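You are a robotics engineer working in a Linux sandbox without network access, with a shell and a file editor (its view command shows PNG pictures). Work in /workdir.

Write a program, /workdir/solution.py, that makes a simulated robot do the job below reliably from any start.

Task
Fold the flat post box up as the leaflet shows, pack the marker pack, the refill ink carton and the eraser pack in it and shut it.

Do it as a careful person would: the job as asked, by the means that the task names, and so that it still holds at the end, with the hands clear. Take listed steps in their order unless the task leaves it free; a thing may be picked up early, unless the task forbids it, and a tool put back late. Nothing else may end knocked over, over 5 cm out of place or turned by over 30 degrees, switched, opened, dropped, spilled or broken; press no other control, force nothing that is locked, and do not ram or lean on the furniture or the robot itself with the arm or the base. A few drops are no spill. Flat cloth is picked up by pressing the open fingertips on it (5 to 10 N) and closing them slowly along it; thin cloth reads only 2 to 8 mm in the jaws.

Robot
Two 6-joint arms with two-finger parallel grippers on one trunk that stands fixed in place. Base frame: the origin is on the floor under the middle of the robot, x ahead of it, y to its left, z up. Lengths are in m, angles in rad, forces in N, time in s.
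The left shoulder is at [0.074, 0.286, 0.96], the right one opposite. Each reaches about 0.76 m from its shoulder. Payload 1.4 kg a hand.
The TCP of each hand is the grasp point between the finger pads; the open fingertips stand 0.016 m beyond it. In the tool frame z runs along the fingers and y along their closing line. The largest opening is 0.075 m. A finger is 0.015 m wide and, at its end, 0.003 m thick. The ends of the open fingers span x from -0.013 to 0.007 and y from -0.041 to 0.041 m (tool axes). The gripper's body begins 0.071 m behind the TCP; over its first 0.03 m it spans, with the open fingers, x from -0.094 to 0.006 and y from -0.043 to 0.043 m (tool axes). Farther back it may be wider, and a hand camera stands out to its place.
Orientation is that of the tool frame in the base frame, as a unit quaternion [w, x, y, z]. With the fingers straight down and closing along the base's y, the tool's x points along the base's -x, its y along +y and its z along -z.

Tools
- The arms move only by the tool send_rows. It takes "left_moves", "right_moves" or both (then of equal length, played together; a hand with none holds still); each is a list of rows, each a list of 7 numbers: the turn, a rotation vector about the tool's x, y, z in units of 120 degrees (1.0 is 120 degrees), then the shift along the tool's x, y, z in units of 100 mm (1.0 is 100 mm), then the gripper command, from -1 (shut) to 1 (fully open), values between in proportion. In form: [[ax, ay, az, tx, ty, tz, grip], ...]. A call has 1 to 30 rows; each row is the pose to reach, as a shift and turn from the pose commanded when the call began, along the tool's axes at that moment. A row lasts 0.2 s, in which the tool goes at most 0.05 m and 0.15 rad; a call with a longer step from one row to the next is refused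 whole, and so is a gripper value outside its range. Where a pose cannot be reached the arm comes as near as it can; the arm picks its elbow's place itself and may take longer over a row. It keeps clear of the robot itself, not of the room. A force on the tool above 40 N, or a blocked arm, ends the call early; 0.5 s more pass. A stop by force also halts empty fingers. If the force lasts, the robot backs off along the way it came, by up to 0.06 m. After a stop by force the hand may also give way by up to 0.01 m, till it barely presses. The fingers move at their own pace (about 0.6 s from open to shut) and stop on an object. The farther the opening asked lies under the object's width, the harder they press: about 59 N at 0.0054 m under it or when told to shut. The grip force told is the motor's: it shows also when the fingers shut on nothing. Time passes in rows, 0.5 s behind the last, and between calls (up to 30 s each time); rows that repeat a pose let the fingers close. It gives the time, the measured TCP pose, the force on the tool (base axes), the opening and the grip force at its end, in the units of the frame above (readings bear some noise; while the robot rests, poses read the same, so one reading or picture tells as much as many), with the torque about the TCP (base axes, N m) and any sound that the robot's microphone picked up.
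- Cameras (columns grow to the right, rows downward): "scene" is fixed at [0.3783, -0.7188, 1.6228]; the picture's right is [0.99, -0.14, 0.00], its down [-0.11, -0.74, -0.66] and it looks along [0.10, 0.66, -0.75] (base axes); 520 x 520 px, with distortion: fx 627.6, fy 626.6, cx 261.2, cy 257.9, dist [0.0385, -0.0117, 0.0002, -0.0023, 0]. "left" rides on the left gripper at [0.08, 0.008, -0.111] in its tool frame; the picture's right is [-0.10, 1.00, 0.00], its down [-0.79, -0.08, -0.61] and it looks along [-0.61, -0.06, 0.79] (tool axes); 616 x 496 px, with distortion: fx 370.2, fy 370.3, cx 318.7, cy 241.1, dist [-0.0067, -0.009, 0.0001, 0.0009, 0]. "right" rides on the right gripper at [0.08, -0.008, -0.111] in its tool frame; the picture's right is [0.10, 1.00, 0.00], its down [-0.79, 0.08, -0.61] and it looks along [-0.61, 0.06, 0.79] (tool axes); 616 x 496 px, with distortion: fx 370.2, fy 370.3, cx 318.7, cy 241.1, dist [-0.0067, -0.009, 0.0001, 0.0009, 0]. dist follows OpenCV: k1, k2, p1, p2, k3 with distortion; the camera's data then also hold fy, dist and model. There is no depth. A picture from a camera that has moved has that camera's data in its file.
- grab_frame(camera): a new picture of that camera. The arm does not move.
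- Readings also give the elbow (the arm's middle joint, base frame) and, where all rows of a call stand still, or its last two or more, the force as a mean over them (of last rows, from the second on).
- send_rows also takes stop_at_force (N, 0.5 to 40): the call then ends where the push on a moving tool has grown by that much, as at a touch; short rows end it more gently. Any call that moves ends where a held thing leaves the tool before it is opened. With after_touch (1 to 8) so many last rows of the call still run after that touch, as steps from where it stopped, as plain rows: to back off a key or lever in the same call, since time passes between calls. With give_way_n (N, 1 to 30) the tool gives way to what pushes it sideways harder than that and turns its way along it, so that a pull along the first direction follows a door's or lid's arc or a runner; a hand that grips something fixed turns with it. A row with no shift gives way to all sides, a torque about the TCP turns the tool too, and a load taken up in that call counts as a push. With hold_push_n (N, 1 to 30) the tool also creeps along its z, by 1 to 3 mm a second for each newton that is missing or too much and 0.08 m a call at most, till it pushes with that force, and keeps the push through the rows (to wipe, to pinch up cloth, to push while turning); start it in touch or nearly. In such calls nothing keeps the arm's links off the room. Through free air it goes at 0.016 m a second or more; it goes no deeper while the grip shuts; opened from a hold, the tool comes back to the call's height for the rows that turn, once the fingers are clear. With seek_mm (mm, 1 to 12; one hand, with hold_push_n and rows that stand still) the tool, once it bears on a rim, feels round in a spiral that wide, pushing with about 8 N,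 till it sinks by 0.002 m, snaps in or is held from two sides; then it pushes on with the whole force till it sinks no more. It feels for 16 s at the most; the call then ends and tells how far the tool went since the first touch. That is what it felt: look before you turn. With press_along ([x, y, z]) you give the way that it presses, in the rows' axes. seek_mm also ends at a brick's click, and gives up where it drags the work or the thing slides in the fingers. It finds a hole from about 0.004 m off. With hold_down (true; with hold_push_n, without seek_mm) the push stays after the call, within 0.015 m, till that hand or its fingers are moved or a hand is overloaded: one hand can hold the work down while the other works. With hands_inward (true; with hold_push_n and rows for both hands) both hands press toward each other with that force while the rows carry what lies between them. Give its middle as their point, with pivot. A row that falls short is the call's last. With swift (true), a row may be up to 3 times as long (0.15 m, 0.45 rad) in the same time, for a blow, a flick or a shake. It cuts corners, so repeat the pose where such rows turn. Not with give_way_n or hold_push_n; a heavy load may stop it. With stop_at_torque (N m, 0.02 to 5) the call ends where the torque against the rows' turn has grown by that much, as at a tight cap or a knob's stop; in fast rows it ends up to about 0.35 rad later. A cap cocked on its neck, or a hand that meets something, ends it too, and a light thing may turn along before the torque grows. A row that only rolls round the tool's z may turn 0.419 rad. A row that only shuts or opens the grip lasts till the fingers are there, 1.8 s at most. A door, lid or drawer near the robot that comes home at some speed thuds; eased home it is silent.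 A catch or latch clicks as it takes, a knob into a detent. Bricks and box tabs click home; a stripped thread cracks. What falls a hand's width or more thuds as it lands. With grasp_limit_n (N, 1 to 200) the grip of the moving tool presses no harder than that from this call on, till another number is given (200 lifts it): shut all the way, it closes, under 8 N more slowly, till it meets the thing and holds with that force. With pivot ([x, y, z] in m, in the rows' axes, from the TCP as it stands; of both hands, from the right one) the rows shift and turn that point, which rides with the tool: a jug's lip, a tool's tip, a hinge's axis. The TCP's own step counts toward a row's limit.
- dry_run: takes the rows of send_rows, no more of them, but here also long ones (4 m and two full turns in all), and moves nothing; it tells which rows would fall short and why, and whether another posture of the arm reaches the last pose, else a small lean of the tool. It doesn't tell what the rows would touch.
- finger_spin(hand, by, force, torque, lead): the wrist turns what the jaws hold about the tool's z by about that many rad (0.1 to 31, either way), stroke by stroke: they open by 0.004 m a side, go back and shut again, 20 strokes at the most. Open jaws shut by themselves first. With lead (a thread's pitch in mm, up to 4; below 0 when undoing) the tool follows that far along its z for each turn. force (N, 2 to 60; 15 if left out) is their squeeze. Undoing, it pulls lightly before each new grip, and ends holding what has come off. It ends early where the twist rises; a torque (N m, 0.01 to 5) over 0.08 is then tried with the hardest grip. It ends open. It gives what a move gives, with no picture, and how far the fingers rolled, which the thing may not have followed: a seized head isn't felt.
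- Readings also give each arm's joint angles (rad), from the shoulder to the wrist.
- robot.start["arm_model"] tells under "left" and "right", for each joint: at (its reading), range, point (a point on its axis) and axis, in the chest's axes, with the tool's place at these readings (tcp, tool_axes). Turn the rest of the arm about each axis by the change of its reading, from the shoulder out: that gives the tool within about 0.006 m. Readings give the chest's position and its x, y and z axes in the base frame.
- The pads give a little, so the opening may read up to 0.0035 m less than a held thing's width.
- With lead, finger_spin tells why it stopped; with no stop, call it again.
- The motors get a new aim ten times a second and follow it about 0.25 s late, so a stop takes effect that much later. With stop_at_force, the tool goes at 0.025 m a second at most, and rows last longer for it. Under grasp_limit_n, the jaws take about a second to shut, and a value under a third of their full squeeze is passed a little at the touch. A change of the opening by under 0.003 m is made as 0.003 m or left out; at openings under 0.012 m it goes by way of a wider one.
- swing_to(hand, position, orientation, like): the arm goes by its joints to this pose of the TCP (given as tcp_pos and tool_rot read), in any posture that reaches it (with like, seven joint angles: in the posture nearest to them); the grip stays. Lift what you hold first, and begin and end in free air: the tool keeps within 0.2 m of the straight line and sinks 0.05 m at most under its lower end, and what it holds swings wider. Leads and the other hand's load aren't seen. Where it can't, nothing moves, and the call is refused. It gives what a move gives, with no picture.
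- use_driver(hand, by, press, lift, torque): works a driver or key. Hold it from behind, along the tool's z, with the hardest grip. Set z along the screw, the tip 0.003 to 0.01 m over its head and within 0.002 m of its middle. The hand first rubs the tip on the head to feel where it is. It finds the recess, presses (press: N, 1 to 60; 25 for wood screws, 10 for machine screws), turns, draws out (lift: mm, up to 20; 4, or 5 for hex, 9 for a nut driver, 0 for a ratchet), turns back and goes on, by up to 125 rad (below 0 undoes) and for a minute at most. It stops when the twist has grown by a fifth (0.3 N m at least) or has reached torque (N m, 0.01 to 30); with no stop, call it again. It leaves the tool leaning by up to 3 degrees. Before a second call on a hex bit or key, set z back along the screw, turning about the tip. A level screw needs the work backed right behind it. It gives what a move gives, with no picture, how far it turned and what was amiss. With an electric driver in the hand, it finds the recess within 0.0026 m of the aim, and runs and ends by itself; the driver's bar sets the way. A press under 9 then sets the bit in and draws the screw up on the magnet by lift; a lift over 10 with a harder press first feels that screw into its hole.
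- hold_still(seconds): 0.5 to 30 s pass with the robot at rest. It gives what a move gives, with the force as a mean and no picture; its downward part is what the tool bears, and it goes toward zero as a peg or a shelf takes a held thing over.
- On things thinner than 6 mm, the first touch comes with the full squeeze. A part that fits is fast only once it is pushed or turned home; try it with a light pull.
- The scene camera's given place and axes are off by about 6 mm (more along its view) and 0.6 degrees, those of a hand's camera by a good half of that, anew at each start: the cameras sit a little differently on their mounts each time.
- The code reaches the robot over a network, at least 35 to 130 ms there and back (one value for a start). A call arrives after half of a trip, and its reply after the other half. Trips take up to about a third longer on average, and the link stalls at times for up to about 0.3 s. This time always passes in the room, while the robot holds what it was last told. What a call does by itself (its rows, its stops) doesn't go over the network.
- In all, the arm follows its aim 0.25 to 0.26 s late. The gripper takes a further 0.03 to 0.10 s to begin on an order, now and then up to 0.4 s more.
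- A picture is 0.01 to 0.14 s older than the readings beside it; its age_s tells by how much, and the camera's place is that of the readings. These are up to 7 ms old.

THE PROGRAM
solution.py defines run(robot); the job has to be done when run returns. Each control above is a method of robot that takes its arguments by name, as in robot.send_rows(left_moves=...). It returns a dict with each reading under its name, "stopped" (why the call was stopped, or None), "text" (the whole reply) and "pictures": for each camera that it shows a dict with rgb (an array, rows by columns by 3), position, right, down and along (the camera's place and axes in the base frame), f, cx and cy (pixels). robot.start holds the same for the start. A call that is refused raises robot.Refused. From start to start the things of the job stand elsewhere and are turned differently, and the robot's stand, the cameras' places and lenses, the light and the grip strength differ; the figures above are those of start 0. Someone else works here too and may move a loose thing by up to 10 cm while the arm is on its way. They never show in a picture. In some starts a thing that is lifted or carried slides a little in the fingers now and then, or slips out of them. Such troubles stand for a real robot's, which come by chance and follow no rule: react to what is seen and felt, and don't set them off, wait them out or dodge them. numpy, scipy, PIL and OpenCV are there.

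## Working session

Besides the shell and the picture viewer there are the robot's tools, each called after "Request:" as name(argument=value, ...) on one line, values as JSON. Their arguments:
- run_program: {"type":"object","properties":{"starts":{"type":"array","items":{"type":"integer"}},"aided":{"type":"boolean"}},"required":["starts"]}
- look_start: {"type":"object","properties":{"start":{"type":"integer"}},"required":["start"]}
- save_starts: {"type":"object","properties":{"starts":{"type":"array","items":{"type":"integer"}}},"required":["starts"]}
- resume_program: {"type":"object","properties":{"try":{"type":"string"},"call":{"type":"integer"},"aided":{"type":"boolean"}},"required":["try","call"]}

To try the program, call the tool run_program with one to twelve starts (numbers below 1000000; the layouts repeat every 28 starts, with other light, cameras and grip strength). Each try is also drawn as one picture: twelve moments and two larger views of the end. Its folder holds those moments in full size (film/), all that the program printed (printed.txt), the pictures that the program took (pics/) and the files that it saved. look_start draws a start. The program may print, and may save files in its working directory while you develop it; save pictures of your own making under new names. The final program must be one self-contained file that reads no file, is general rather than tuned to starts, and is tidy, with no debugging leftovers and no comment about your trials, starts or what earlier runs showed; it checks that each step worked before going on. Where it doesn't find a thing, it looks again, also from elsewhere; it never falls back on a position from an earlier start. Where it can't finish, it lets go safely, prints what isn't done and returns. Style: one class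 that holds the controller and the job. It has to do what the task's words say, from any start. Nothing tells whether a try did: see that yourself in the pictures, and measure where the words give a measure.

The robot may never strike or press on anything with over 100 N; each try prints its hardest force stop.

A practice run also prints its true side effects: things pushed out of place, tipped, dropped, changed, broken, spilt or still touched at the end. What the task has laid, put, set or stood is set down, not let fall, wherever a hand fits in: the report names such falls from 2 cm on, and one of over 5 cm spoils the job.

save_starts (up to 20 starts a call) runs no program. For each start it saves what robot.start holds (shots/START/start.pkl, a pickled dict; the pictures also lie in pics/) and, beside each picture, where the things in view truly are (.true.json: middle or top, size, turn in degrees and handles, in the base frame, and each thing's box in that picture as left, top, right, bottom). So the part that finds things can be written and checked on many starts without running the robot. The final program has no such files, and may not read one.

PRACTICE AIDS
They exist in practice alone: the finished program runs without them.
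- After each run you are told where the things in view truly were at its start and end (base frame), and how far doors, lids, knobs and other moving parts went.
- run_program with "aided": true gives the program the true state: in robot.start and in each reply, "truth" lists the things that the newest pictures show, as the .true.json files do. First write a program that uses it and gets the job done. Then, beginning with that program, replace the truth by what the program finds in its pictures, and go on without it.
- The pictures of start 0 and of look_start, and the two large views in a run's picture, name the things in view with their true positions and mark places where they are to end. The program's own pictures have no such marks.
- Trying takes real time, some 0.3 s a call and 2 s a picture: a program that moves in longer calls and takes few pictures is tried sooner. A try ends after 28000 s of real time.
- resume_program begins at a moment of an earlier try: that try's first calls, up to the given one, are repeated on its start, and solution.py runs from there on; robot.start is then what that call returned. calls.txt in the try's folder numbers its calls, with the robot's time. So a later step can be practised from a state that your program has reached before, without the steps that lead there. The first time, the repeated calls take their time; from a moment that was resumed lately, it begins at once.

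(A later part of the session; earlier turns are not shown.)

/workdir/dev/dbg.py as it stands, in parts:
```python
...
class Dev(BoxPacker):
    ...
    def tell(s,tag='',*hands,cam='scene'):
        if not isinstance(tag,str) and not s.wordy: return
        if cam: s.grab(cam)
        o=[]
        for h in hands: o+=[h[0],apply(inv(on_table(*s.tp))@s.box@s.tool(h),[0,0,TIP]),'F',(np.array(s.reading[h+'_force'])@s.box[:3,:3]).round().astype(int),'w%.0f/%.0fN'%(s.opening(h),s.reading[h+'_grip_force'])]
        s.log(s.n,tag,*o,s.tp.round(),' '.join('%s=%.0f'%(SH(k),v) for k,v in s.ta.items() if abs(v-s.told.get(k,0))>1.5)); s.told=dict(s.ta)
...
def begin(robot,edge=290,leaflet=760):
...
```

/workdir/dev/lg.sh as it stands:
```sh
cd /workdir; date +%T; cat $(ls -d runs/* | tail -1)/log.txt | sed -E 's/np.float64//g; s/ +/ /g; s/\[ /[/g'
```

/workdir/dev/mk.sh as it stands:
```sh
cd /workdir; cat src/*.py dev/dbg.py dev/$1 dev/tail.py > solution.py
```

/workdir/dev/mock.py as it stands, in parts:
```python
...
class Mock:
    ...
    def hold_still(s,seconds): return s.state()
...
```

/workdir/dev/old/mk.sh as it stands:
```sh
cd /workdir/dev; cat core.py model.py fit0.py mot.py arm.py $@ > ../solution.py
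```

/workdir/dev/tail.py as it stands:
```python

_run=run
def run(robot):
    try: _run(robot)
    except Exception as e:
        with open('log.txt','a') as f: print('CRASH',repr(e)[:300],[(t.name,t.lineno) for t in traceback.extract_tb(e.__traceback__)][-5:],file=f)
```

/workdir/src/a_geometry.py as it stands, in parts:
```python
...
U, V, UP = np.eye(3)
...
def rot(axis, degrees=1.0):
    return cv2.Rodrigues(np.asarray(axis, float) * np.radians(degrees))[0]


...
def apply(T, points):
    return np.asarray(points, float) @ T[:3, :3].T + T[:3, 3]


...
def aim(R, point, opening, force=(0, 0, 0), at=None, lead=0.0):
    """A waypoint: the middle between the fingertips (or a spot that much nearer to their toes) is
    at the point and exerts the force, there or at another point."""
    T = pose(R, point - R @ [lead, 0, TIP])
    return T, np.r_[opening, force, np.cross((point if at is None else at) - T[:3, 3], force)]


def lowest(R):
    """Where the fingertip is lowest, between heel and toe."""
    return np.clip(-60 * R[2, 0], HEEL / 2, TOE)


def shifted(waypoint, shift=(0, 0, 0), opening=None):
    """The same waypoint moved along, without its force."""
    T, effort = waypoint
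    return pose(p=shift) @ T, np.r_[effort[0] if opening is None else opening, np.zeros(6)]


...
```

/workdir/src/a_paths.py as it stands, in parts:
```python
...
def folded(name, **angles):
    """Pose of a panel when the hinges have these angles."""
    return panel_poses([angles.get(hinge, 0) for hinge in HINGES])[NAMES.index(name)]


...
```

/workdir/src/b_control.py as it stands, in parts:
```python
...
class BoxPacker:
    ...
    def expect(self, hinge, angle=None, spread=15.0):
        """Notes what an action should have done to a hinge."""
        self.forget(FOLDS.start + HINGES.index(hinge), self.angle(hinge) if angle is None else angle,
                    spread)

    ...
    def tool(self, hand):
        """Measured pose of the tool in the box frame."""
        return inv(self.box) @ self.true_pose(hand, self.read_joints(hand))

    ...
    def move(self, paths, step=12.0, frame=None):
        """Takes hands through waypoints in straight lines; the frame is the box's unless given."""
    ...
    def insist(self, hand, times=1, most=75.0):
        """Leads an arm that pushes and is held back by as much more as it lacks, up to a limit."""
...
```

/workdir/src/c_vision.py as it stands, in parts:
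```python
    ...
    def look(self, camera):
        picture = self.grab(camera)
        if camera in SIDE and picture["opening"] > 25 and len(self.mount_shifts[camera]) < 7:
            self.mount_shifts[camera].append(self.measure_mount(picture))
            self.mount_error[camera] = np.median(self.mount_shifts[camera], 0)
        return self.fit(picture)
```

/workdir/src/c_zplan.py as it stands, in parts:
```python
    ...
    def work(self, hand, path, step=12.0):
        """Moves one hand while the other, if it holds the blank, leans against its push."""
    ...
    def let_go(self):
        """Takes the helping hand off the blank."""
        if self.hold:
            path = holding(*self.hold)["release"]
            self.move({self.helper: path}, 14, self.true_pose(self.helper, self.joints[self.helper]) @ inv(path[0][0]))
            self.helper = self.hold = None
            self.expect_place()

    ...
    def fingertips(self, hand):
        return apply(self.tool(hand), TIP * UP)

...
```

```bash
cd /workdir && grep -E "raise|enter" runs/056*/log.txt | tail -9 | cut -c1-190; echo; grep -E "raise" runs/057*/log.txt | tail -8 | cut -c1-190
```

```text
370 raise l [143.    0.5 107.3] F [ 3  3 -1] w0/40N r [-54.3  38.3  50.6] F [ 0  6 24] w8/0N [516.  68. 128.] back=34 lid=30
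374 raise l [86.4  3.5 77.8] F [4 2 0] w0/40N r [-53.9  39.2  49.7] F [-1  2 24] w8/0N [516.  68. 129.] back=56 lbe=87 lid=40
378 raise l [43.4  0.6 82.9] F [5 5 4] w0/39N r [-53.5  38.6  50.1] F [-3  4 24] w8/0N [516.  68. 128.] back=90 lbe=90 rbe=90 lid=34
380 raise l [39.5  2.  75. ] F [6 4 3] w0/40N r [-53.6  38.6  50.1] F [-3  3 25] w8/0N [516.  68. 128.] lid=44
384 raise l [33.2  2.9 71. ] F [12  3  6] w0/40N r [-53.9  38.5  50.1] F [-4  3 24] w8/0N [516.  68. 129.] lid=55
388 raise l [30.8  4.6 70.8] F [18  1 14] w0/40N r [-54.4  38.2  50.4] F [-2  5 24] w7/0N [517.  68. 128.] lbe=106 rbe=106
392 raise l [30.4  4.4 69.8] F [20  2 20] w0/39N r [-55.8  38.   50.2] F [-3  4 24] w7/0N [517.  68. 128.] lbe=111 rbe=112

371 raise l [144.4  -0.2 109.3] F [1 0 1] w0/45N [513.  63. 128.] back=30 lid=32 tilt=2
374 raise l [88.1  3.9 78.2] F [2 0 2] w0/45N [513.  64. 128.] inner=93 top=86 back=57 lbe=87 rbe=87 lid=38 tilt=0
378 raise l [48.2  2.7 78.1] F [-1 -2  2] w0/45N [513.  64. 128.] inner=91 top=88 back=90 lbe=90 rbe=90 lid=32
381 raise l [40.1  4.5 73.1] F [7 3 4] w0/45N [513.  64. 128.] lid=45
385 raise l [32.   5.  67.5] F [8 2 2] w0/46N [513.  64. 128.] lid=63
389 raise l [ 8.6  0.6 68.8] F [2 0 2] w0/45N [513.  64. 128.] lid=73
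391 raise l [ 5.4  0.  62.1] F [8 4 3] w0/45N r [-59.4  38.4  45.4] F [-1  6 21] w9/5N [513.  64. 128.] lid=81
```

```bash
cd /workdir && cat > dev/y2.py <<'E'
def run(robot):
    b=begin(robot); h,o='left','right'; hold=b.hold
    here=b.tool(h); b.extra[h]*=0
    def at(lid,force,far=64,ahead=0.):
        return aim(here[:3,:3],apply(folded('lid',back=90,lid=lid),(109.6+far,0,0)),0,rot(-V,90+lid)@UP*force-ahead*U)
    def slope():
        u,_,z=b.fingertips(h); return 90-np.degrees(np.arctan2(z-50.8,61.6-u))
    b.work(h,[at(45,4,50,1.5),at(47,3,64,1)],6); b.tell('slid',h,o)
    b.let_go(); b.tell('free',h,o)
    R=rot(V,32)@hold.R
    tk=lambda u,z,f=0.:aim(R,np.array([u,hold.point[1],z]),0,f*U,lead=lowest(R))
    b.move({o:[tk(-105,85),tk(-98,66)]},8); b.expect('back',88,4); b.expect('lid',50,8); b.expect('flap',spread=5); b.look(o)
    for lid in range(52,80,3):
        b.move({h:[at(lid,3.5)]},4); b.tell('lid %d %.0f'%(lid,slope()),h)
        if b.ta.get('lid',0)>=61: break
    b.move({o:[tk(-76,66,1),tk(-62,64,3)]},5); b.tell('push',h,o)
    for u in range(-57,-30,3):
        b.move({o:[tk(u,62,5)]},4); b.tell('push %.0f'%b.fingertips(o)[0],h,o)
        if b.fingertips(o)[0]>-54: break
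    b.move({h:[at(72,9)],o:[tk(u,58,5)]},4); b.tell('lower',h,o)
    b.move({h:[at(82,12)]},4); b.tell('lower',h,o)
    b.insist(h,2,25); b.tell('lower',h,o)
    b.move({o:[tk(-70,63),tk(-100,110)],h:[at(84,8)]},12); b.tell('off',h,o)
    b.move({h:[at(94,14)]},6); b.reading=b.robot.hold_still(seconds=12); b.tell('press',h)
    b.move({h:[shifted((b.tool(h),[0]),z*UP) for z in(2,8,110)]}); b.tell('up',h); b.reading=b.robot.hold_still(seconds=20); b.tell('end',h)
E
sh dev/mk.sh y2.py && python dev/mock.py 060 364 | tail -3
```

```text
resumed 060_start0 362
 mock ok 386 calls 17.4 s
```

Request:
resume_program(try="060_start0", call=364, aided=true)

```text
start 0: the program ran to its end; ended at 817 s after 48 calls; force stops 0; side effects: post box flap is still touched; picture: runs/062_start0/film.png
truly, at the start (base frame, m): flat post box middle [0.441, 0.028, 0.741], turned -80.0 degrees; marker pack middle [0.481, -0.239, 0.758], turned 106.0 degrees; flat post box inside top [0.442, 0.029, 0.743], turned -80.0 degrees; refill ink carton middle [0.568, -0.238, 0.76], turned 99.0 degrees; eraser pack middle [0.639, -0.19, 0.757], turned 111.0 degrees; flat post box inner wall middle [0.303, 0.005, 0.741], turned to -0.0 degrees (shut 90.0, open 0.0); flat post box wall top middle [0.329, 0.009, 0.741], turned to -0.0 degrees (shut 90.0, open 0.0); flat post box front wall middle [0.356, 0.014, 0.741], turned to -0.0 degrees (shut 90.0, open 0.0); flat post box left front ear middle [0.335, 0.128, 0.741], turned to -0.0 degrees (shut 90.0, open 0.0); flat post box right front ear middle [0.374, -0.1, 0.741], turned to -0.0 degrees (shut 90.0, open 0.0); flat post box left side middle [0.421, 0.142, 0.741], turned to 0.0 degrees (shut 90.0,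 open 0.0); flat post box right side middle [0.46, -0.086, 0.741], turned to 0.0 degrees (shut 90.0, open 0.0); flat post box back wall middle [0.525, 0.043, 0.741], turned to -0.0 degrees (shut 90.0, open 0.0); flat post box left back ear middle [0.505, 0.156, 0.741], turned to 0.0 degrees (shut 90.0, open 0.0); flat post box right back ear middle [0.544, -0.071, 0.741], turned to 0.0 degrees (shut 90.0, open 0.0); flat post box lid middle [0.605, 0.056, 0.741], turned to -0.0 degrees (shut 90.0, open 0.0)
truly, at the end (base frame, m): flat post box middle [0.533, 0.018, 0.742], turned 30.0 degrees; marker pack middle [0.481, -0.239, 0.758], turned 106.0 degrees; flat post box inside top [0.532, 0.02, 0.743], turned 30.0 degrees; refill ink carton middle [0.568, -0.238, 0.76], turned 99.0 degrees; eraser pack middle [0.639, -0.19, 0.757], turned 111.0 degrees; flat post box lid flap middle [0.512, 0.054, 0.902], turned to -44.8 degrees (shut 90.0, open 0.0); flat post box lid middle [0.502, 0.071, 0.833], turned to 58.5 degrees (shut 90.0, open 0.0); flat post box wall top middle [0.562, -0.032, 0.79], turned to 82.5 degrees (shut 90.0, open 0.0); flat post box inner wall middle [0.56, -0.029, 0.767], turned to 96.6 degrees (shut 90.0, open 0.0); flat post box front wall middle [0.564, -0.035, 0.766], turned to 89.4 degrees (shut 90.0, open 0.0); flat post box left lid wing middle [0.435, 0.012, 0.827], turned to 89.5 degrees (shut 90.0, open 0.0); flat post box right lid wing middle [0.587, 0.1, 0.827], turned to 87.2 degrees (shut 90.0, open 0.0); flat post box left side middle [0.454, -0.028, 0.766], turned to 90.0 degrees (shut 90.0, open 0.0); flat post box back wall middle [0.495, 0.082, 0.762], turned to 58.5 degrees (shut 90.0, open 0.0); flat post box left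 back ear middle [0.447, 0.037, 0.766], turned to 87.6 degrees (shut 90.0, open 0.0); flat post box right side middle [0.612, 0.064, 0.766], turned to 90.0 degrees (shut 90.0, open 0.0)
truly, parts that move: flat post box inner wall turns from 90 (shut) to 0 (open) degrees: -0 at the start, -0 to 97.1 on the way, 96.6 at the end; flat post box wall top turns from 90 (shut) to 0 (open) degrees: -0 at the start, -0 to 83.4 on the way, 82.5 at the end; flat post box front wall turns from 90 (shut) to 0 (open) degrees: -0 at the start, -0 to 90.5 on the way, 89.4 at the end; flat post box left front ear turns from 90 (shut) to 0 (open) degrees: -0 at the start, -0 to 90 on the way, 89.6 at the end; flat post box right front ear turns from 90 (shut) to 0 (open) degrees: -0 at the start, -0 to -0 on the way, -0 at the end; flat post box left side turns from 90 (shut) to 0 (open) degrees: 0 at the start, 0 to 90 on the way, 90 at the end; flat post box right side turns from 90 (shut) to 0 (open) degrees: 0 at the start, 0 to 90 on the way, 90 at the end; flat post box back wall turns from 90 (shut) to 0 (open) degrees: -0 at the start, -0 to 90.5 on the way, 58.5 at the end
```

```bash
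cd /workdir && sh dev/lg.sh | cut -c1-200
```

```text
18:44:05
resumed 060_start0 364
366 slid l [23.3 4. 87.5] F [7 3 1] w0/41N r [-54.3 37.2 53.1] F [-1 3 18] w8/0N [511. 68. 128.] back=90 lbe=90 rbe=90 lid=48 flap=57
368 free l [23.7 3.7 89.1] F [6 2 1] w0/41N r [-85.3 66.6 101.2] F [-1 -4 -1] w8/0N [512. 66. 128.] 
370 look r 0.45 [-1.4 -0.7 -1.1] lid=50(45) flap=55(57) rbe=85(90)
372 lid 52 52 l [29.9 4.5 89.1] F [8 5 2] w0/41N [524. 52. 128.] lid=41
374 lid 55 56 l [27.5 4.2 85.9] F [6 4 2] w0/41N [524. 52. 128.] lid=46
376 lid 58 56 l [26.9 3.8 85.8] F [5 1 5] w0/40N [525. 52. 128.] 
378 lid 61 58 l [26.2 3.2 85.7] F [8 5 4] w0/40N [526. 50. 127.] flap=56
380 lid 64 59 l [25.4 4.4 83.8] F [5 2 5] w0/41N [526. 50. 127.] flap=52
382 lid 67 60 l [25. 3.7 83.7] F [7 2 7] w0/41N [526. 51. 127.] 
384 lid 70 61 l [23.6 3.1 82.3] F [11 6 7] w0/41N [526. 50. 127.] lid=52 flap=44
386 lid 73 63 l [23.1 3.1 80.6] F [10 5 9] w0/40N [526. 50. 127.] lid=54 flap=37
388 lid 76 64 l [22.3 3.3 79.2] F [8 3 10] w0/40N [526. 51. 127.] lid=55 flap=32
390 lid 79 66 l [21.1 3.4 77.3] F [8 1 10] w0/41N [526. 50. 127.] lid=58 flap=24
392 push l [21.6 3.2 76. ] F [9 1 10] w0/40N r [-90.5 36.7 65.9] F [-12 -5 2] w0/40N [522. 53. 124.] back=88 lid=62 flap=20
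394 push -58 l [13.5 4.7 63.4] F [4 0 6] w0/41N r [-65.8 34. 64.5] F [-5 -12 -1] w0/40N [522. 69. 113.] lid=83 flap=-75
396 push -45 l [11.3 3.9 64. ] F [5 0 7] w0/40N r [-52.9 33.9 65. ] F [-5 -3 0] w0/40N [521. 68. 113.] flap=-84
398 lower l [10.8 4.6 62. ] F [-1 -5 5] w0/41N r [-50.4 33.9 61.9] F [-2 9 1] w0/40N [521. 68. 113.] flap=-90
400 lower l [8.3 4.7 48.7] F [5 -1 12] w0/40N r [-51.7 35.8 61.1] F [-3 2 1] w0/40N [521. 68. 113.] back=90 rbe=91 lid=94 flap=-100
403 lower l [-4.2 10.2 49.8] F [7 2 8] w0/41N r [-53.1 35.7 60.7] F [-3 2 0] w0/40N [519. 71. 112.] flap=-97
405 off l [-5.6 10.3 51.9] F [4 2 4] w0/41N r [-107.7 17.1 109.3] F [1 2 -3] w0/41N [518. 68. 112.] flap=-61
408 press l [-3.9 9.7 47.9] F [5 0 14] w0/41N [518. 67. 112.] lid=97 flap=-72
410 up l [43.8 3.6 158.8] F [4 2 -2] w0/41N [532. 20. 120.] back=59 lbe=88 lid=58 flap=-45
412 end l [44.9 1.6 162.6] F [-1 0 -2] w0/41N [533. 18. 120.] 
```

```bash
cd /workdir && cat > dev/y2.py <<'E'
def run(robot):
    b=begin(robot); h,o='left','right'; hold=b.hold
    here=b.tool(h); b.extra[h]*=0; u0,v0,z0=b.fingertips(h)
    def at(z,force,u=u0):
        return aim(here[:3,:3],np.array([u,v0,z]),0,-UP*force)
    b.work(h,[at(z0-4,3)],4); b.tell('down',h,o)
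    b.let_go(); b.tell('free',h,o)
    z=z0-4
    for _ in range(10):
        z-=3; b.move({h:[at(z,3.5)]},4); b.tell('z %d'%z,h)
        if b.ta.get('lid',0)>=63: break
    R=rot(V,32)@hold.R
    tk=lambda u,z,f=0.:aim(R,np.array([u,hold.point[1],z]),0,f*U,lead=lowest(R))
    b.move({o:[tk(-110,85),tk(-104,66)]},8); b.expect('back',88,4); b.expect('lid',62,8); b.expect('flap',spread=5); b.look(o)
    b.move({o:[tk(-76,66,1),tk(-62,64,3)]},5); b.tell('push',h,o)
    for u in range(-57,-30,3):
        b.move({o:[tk(u,62,5)]},4); b.tell('push %.0f'%b.fingertips(o)[0],h,o)
        if b.fingertips(o)[0]>-54: break
    b.move({h:[at(z-6,11,u0-2)],o:[tk(u,58,5)]},4); b.tell('lower',h,o)
    b.move({h:[at(56,15,u0-4)]},4); b.tell('lower',h,o)
    b.insist(h,2,25); b.tell('lower',h,o)
    b.move({o:[tk(-70,63),tk(-100,110)],h:[at(55,10,u0-4)]},12); b.tell('off',h,o)
    b.move({h:[at(47,16,u0-5)]},6); b.reading=b.robot.hold_still(seconds=12); b.tell('press',h)
    b.move({h:[shifted((b.tool(h),[0]),z*UP) for z in(2,8,110)]}); b.tell('up',h); b.reading=b.robot.hold_still(seconds=20); b.tell('end',h)
E
sh dev/mk.sh y2.py && python dev/mock.py 062 366 | tail -3
```

```text
resumed 062_start0 365
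 mock ok 389 calls 17.2 s
```

Request:
resume_program(try="062_start0", call=366, aided=true)

```text
start 0: the program ran to its end; ended at 813 s after 36 calls; force stops 0; side effects: none; picture: runs/063_start0/film.png
truly, at the start (base frame, m): flat post box middle [0.441, 0.028, 0.741], turned -80.0 degrees; marker pack middle [0.481, -0.239, 0.758], turned 106.0 degrees; flat post box inside top [0.442, 0.029, 0.743], turned -80.0 degrees; refill ink carton middle [0.568, -0.238, 0.76], turned 99.0 degrees; eraser pack middle [0.639, -0.19, 0.757], turned 111.0 degrees; flat post box inner wall middle [0.303, 0.005, 0.741], turned to -0.0 degrees (shut 90.0, open 0.0); flat post box wall top middle [0.329, 0.009, 0.741], turned to -0.0 degrees (shut 90.0, open 0.0); flat post box front wall middle [0.356, 0.014, 0.741], turned to -0.0 degrees (shut 90.0, open 0.0); flat post box left front ear middle [0.335, 0.128, 0.741], turned to -0.0 degrees (shut 90.0, open 0.0); flat post box right front ear middle [0.374, -0.1, 0.741], turned to -0.0 degrees (shut 90.0, open 0.0); flat post box left side middle [0.421, 0.142, 0.741], turned to 0.0 degrees (shut 90.0, open 0.0); flat post box right side middle [0.46, -0.086, 0.741], turned to 0.0 degrees (shut 90.0, open 0.0); flat post box back wall middle [0.525, 0.043, 0.741], turned to -0.0 degrees (shut 90.0, open 0.0); flat post box left back ear middle [0.505, 0.156, 0.741], turned to 0.0 degrees (shut 90.0, open 0.0); flat post box right back ear middle [0.544, -0.071, 0.741], turned to 0.0 degrees (shut 90.0, open 0.0); flat post box lid middle [0.605, 0.056, 0.741], turned to -0.0 degrees (shut 90.0, open 0.0)
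truly, at the end (base frame, m): marker pack middle [0.481, -0.239, 0.758], turned 106.0 degrees; refill ink carton middle [0.568, -0.238, 0.76], turned 99.0 degrees; eraser pack middle [0.639, -0.19, 0.757], turned 111.0 degrees; flat post box wall top middle [0.54, 0.023, 0.79], turned to 82.4 degrees (shut 90.0, open 0.0); flat post box front wall middle [0.542, 0.02, 0.766], turned to 89.5 degrees (shut 90.0, open 0.0); flat post box inner wall middle [0.538, 0.026, 0.767], turned to 96.8 degrees (shut 90.0, open 0.0); flat post box lid flap middle [0.535, 0.03, 0.764], turned to 83.9 degrees (shut 90.0, open 0.0); flat post box lid middle [0.502, 0.077, 0.786], turned to 95.6 degrees (shut 90.0, open 0.0); flat post box back wall middle [0.47, 0.122, 0.766], turned to 87.5 degrees (shut 90.0, open 0.0); flat post box left side middle [0.431, 0.018, 0.766], turned to 89.9 degrees (shut 90.0, open 0.0); flat post box left lid wing middle [0.432, 0.025, 0.769], turned to 89.3 degrees (shut 90.0, open 0.0); flat post box right side middle [0.58, 0.124, 0.766], turned to 89.8 degrees (shut 90.0, open 0.0); goods work board middle [0.564, -0.219, 0.744], turned 104.0 degrees; post box leaflet middle [0.877, 0.104, 0.873], turned -84.0 degrees
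truly, parts that move: flat post box inner wall turns from 90 (shut) to 0 (open) degrees: -0 at the start, -0 to 96.8 on the way, 96.8 at the end; flat post box wall top turns from 90 (shut) to 0 (open) degrees: -0 at the start, -0 to 82.5 on the way, 82.4 at the end; flat post box front wall turns from 90 (shut) to 0 (open) degrees: -0 at the start, -0 to 90.5 on the way, 89.5 at the end; flat post box left front ear turns from 90 (shut) to 0 (open) degrees: -0 at the start, -0 to 90 on the way, 89.6 at the end; flat post box right front ear turns from 90 (shut) to 0 (open) degrees: -0 at the start, -0 to -0 on the way, -0 at the end; flat post box left side turns from 90 (shut) to 0 (open) degrees: 0 at the start, 0 to 89.9 on the way, 89.9 at the end; flat post box right side turns from 90 (shut) to 0 (open) degrees: 0 at the start, 0 to 89.9 on the way, 89.8 at the end; flat post box back wall turns from 90 (shut) to 0 (open) degrees: -0 at the start, -0 to 90.6 on the way, 87.5 at the end
```

```bash
cd /workdir && sh dev/lg.sh | cut -c1-200
```

```text
18:47:16
resumed 062_start0 366
368 down l [24.1 4.3 82.1] F [4 3 5] w0/41N r [-55.5 37.3 53. ] F [1 5 17] w8/0N [511. 68. 128.] back=90 lbe=90 rbe=90 lid=51 flap=57
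370 free l [24.7 4.9 81.6] F [2 0 4] w0/41N r [-87.4 67.6 100.9] F [-1 -4 -3] w8/0N [511. 68. 128.] flap=54
372 z 80 l [23.7 4.2 77.3] F [5 3 4] w0/41N [511. 68. 128.] lid=57
374 z 77 l [22.6 3.4 75.5] F [-1 -1 5] w0/40N [511. 68. 128.] lid=60
376 z 74 l [22.1 3.5 74.1] F [-3 -2 5] w0/41N [511. 68. 128.] lid=62
378 z 71 l [21.1 4.2 71.5] F [0 -1 3] w0/40N [511. 68. 128.] lid=65
380 look r 0.63 [-3.5 -1. -0.4] lid=67(65) flap=53(54) rbe=85(90)
382 push l [21.4 3.9 71.9] F [2 0 8] w0/40N r [-71.9 38. 60.7] F [-5 -7 -2] w0/40N [511. 68. 128.] flap=69
384 push -54 l [22.1 4.1 71.9] F [3 0 7] w0/40N r [-53.1 37.3 59.6] F [-5 -10 -3] w0/40N [510. 68. 128.] flap=99
386 push -54 l [22.5 4.2 71.7] F [2 -1 7] w0/41N r [-52.9 37.7 59.5] F [-5 -4 -3] w0/40N [510. 68. 128.] 
388 lower l [22. 4. 58.1] F [2 0 12] w0/40N r [-49. 37.3 54.5] F [-4 -1 -2] w0/40N [506. 71. 125.] back=87 lid=85 flap=92
390 lower l [18.7 3.8 49. ] F [5 1 19] w0/41N r [-32.3 37.6 55.2] F [0 1 -1] w0/40N [506. 72. 125.] back=91 lid=93 flap=87
393 lower l [17.9 4.2 49.6] F [8 2 14] w0/41N r [-32.3 37.6 55.2] F [-1 0 0] w0/40N [506. 72. 125.] 
395 off l [17.7 4.6 50.4] F [4 -2 9] w0/40N r [-106.4 33.3 109.5] F [1 0 -1] w0/40N [506. 72. 125.] 
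398 press l [18.2 4.2 49.3] F [5 0 19] w0/40N [506. 71. 125.] 
400 up l [19.3 2.3 159.2] F [1 0 -4] w0/41N [506. 71. 125.] back=88 lid=96 flap=84
402 end l [18.6 1.7 161.1] F [0 -1 -2] w0/40N [506. 71. 125.] 
```

```bash
cd /workdir
ls runs/063_start0/film | tail -4; python -c "
import cv2,glob
f=sorted(glob.glob('runs/063_start0/film/*'))
im=cv2.imread('runs/063_start0/film.png'); print(im.shape); h=im.shape[0]; cv2.imwrite('v/a.png',cv2.resize(im[int(h*.58):],None,fx=.7,fy=.7,interpolation=cv2.INTER_AREA))"
```

```text
08_773s.png
09_789s.png
10_792s.png
11_813s.png
(1000, 1280, 3)
```

View /workdir/v/a.png

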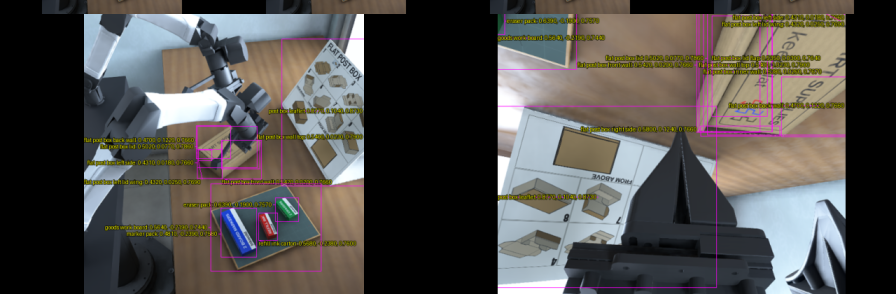

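```bash
cd /workdir && cp -r src bak/src5 && cat dev/y_roll.py | cut -c1-260; sed -n 1,32p src/d_fold.py; cat dev/tail.py dev/lg.sh; grep -c . dev/lib.py; grep -n "^def " dev/lib.py; tail -22 runs/042*/log.txt | cut -c1-150; tail -8 runs/043*/log.txt | cut -c1-150
```

```text
def run(robot):
    b=begin(robot); h='right'
    hd=90 if b.tool(h)[1,0]<0 else -90; R=stance(hd,30)
    def W(front,top,inner,op,f=0,u=-154,d=(0,0,0)):
        return with_finger(R,U,on_panel('inner',(u,-10,0),front=front,top=top,inner=inner)+d,op,rot(V,front+top+inner)@UP*f)
    def go(tag,path,step=8): b.work(h,path,step); b.tell(tag,h,cam=h)
    b.move({h:[W(40,31,22,60,d=(-20,0,30))]}); b.settle(h)
    go('in',[W(40,31,22,60,d=(-20,0,0)),W(40,31,22,60,d=(-4,0,0)),W(70,35,25,60,2,d=(-3,0,0))])
    go('a',[W(88,45,35,70,4)])
    go('b',[W(89,60,55,70,6)])
    go('c',[W(89,85,62,34,6)])
    go('d',[W(90,90,75,22,3)])
    e=np.array([-58,-10,14.])
    for op in (14,10,6,0): go('e',[aim(R,e,op,-4*UP,lead=7)]*2)
    go('f',[aim(R,e,0,-12*UP,lead=7)]*2)
    go('g',[aim(R,e,30,lead=7)]*2+[aim(R,e+60*UP,30,lead=7)]); b.tell('end',h)

    # ------------------------------------------------------------ folding

    def flat_ways(self, name):
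        kind, ways = name.split()[-1], []
        for along in {"side": (-30, 0, 30), "front": (-20, 20), "back": (-40, 0, 40)}[kind]:
            hinge, axis, out, _ = hinge_line(name, along)
            holds = BASE_PRESSES if name == "back" else press_holds(
                [hinge + axis * a - out * i for a in (-20, 0, 20) for i in ((70, 90) if name == "front" else (125, 150))], 25)
            for flip, pitch in product((0, 180), (12, 28)):
                strokes = bending(name, along, stance(np.degrees(np.arctan2(axis[1], axis[0])) + flip, pitch), self.slope(name))
                ways += [Way(name, hand, strokes, pitch / 100 + abs(along) / 200, holds) for hand in SIDE]
        return ways

    def fold_flat(self, name, hand, strokes):
        if "prise" in strokes:
            self.prise(name, hand, strokes["prise"])
            self.expect(name, 12, 12)
        else:
            self.perform(hand, strokes)
            self.expect(name, CREASES[name.split()[-1]][0] * 0.55, 20)
        for hinge in {"front": ("inner",), "back": ("lid",), "flap": ("back", "lid")}.get(name, ()):
            self.expect(hinge)
        self.expect_place(8)
        self.look(hand)

    def ear_ways(self, name):
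        which, end, _ = name.split()
        holds = press_holds(list(product((85, 150, 205) if end == "front" else (-85, -145), (-60, 0, 60))), 10)
        return [Way(name, hand, swinging(which, end, stance(heading, pitch), self.angle(name)), pitch / 50, holds)
                for hand in SIDE for heading in (0, 180) for pitch in (0, 15)]


_run=run
def run(robot):
    try: _run(robot)
    except Exception as e:
        with open('log.txt','a') as f: print('CRASH',repr(e)[:300],[(t.name,t.lineno) for t in traceback.extract_tb(e.__traceback__)][-5:],file=f)
cd /workdir; date +%T; cat $(ls -d runs/* | tail -1)/log.txt | sed -E 's/np.float64//g; s/ +/ /g; s/\[ /[/g'
21
8:def overlay(b,p,scale=1):
14:def tile(ims,n=2,size=(616,496)):
19:def state(run,n=9999):
resumed 041_start0 184
187 in r [-84.2 -11.7  84. ] F [-13   7  -1] w60/0N [404. 174.  91.] inner=30 top=45 front=63 lfe=86 rfe=86 ls=84 rs=84
189 a r [-61.1 -10.8  58.8] F [-15   8   2] w70/0N [404. 174.  91.] inner=42 top=61 front=79 lfe=90 rfe=93
191 b r [-62.2 -13.4  26.6] F [ 3 -1  4] w70/1N [404. 173.  91.] inner=56 top=81 front=87 rfe=89 ls=88 rs=88
193 c r [-56.  -18.6  13. ] F [-6  7  3] w35/1N [404. 173.  91.] inner=66 top=91
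195 d r [-54.1 -19.6  12.7] F [0 1 0] w23/7N [404. 173.  91.] inner=76 top=88
197 e r [-57.2 -18.1  12.2] F [ 5 -6  1] w14/8N [404. 173.  91.] inner=102 top=71
  ## 198 ['stopped in row 2 (right hand): the held thing left the tool; the commanded pose is now the measured one'] 
199 e r [-59.1 -16.3  10.5] F [0 0 1] w10/2N [405. 173.  91.] inner=105 top=74
201 e r [-57.4 -14.9  11.5] F [ 1 -2 -1] w9/33N [404. 173.  91.] 
203 e r [-57.4 -14.9  11.5] F [ 1 -1 -1] w8/59N [404. 173.  91.] 
205 f r [-58.4 -13.6   9.2] F [-3  1  7] w8/59N [404. 173.  91.] 
207 g r [-58.2 -15.6  74.5] F [ 0 -1 -3] w30/0N [404. 174.  91.] inner=104
208 end r [-58.2 -15.6  74.5] F [ 0 -1 -3] w30/0N [404. 174.  91.] 
  ## 212 ["left joints allow a turn about the tool's z of: [0.524, -1.222]", "right joints allow a turn about the tool's z of: [1.222, -0.873]"]
213 p8 r [-58.8 -13.3  54.6] F [ 1 -1 12] w0/44N [404. 174.  91.] 
  ## 214 ["left joints allow a turn about the tool's z of: [0.873, -1.047]", "right joints allow a turn about the tool's z of: [1.222, -0.873]"]
215 p14 r [-59.  -13.4  53.5] F [ 2  0 19] w0/44N [404. 174.  91.] 
  ## 216 ["left joints allow a turn about the tool's z of: [0.349, -0.873]", "right joints allow a turn about the tool's z of: [1.222, -0.349]"]
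217 p22 r [-60.3 -11.7  49.9] F [-5  4 26] w0/44N [404. 174.  91.] inner=94 top=85
  ## 218 ["left joints allow a turn about the tool's z of: [1.396, -1.222]", "right joints allow a turn about the tool's z of: [1.222, -1.047]"]
219 g r [-61.3 -14.1  71.6] F [-3  2 -4] w0/44N [405. 174.  91.] 
```

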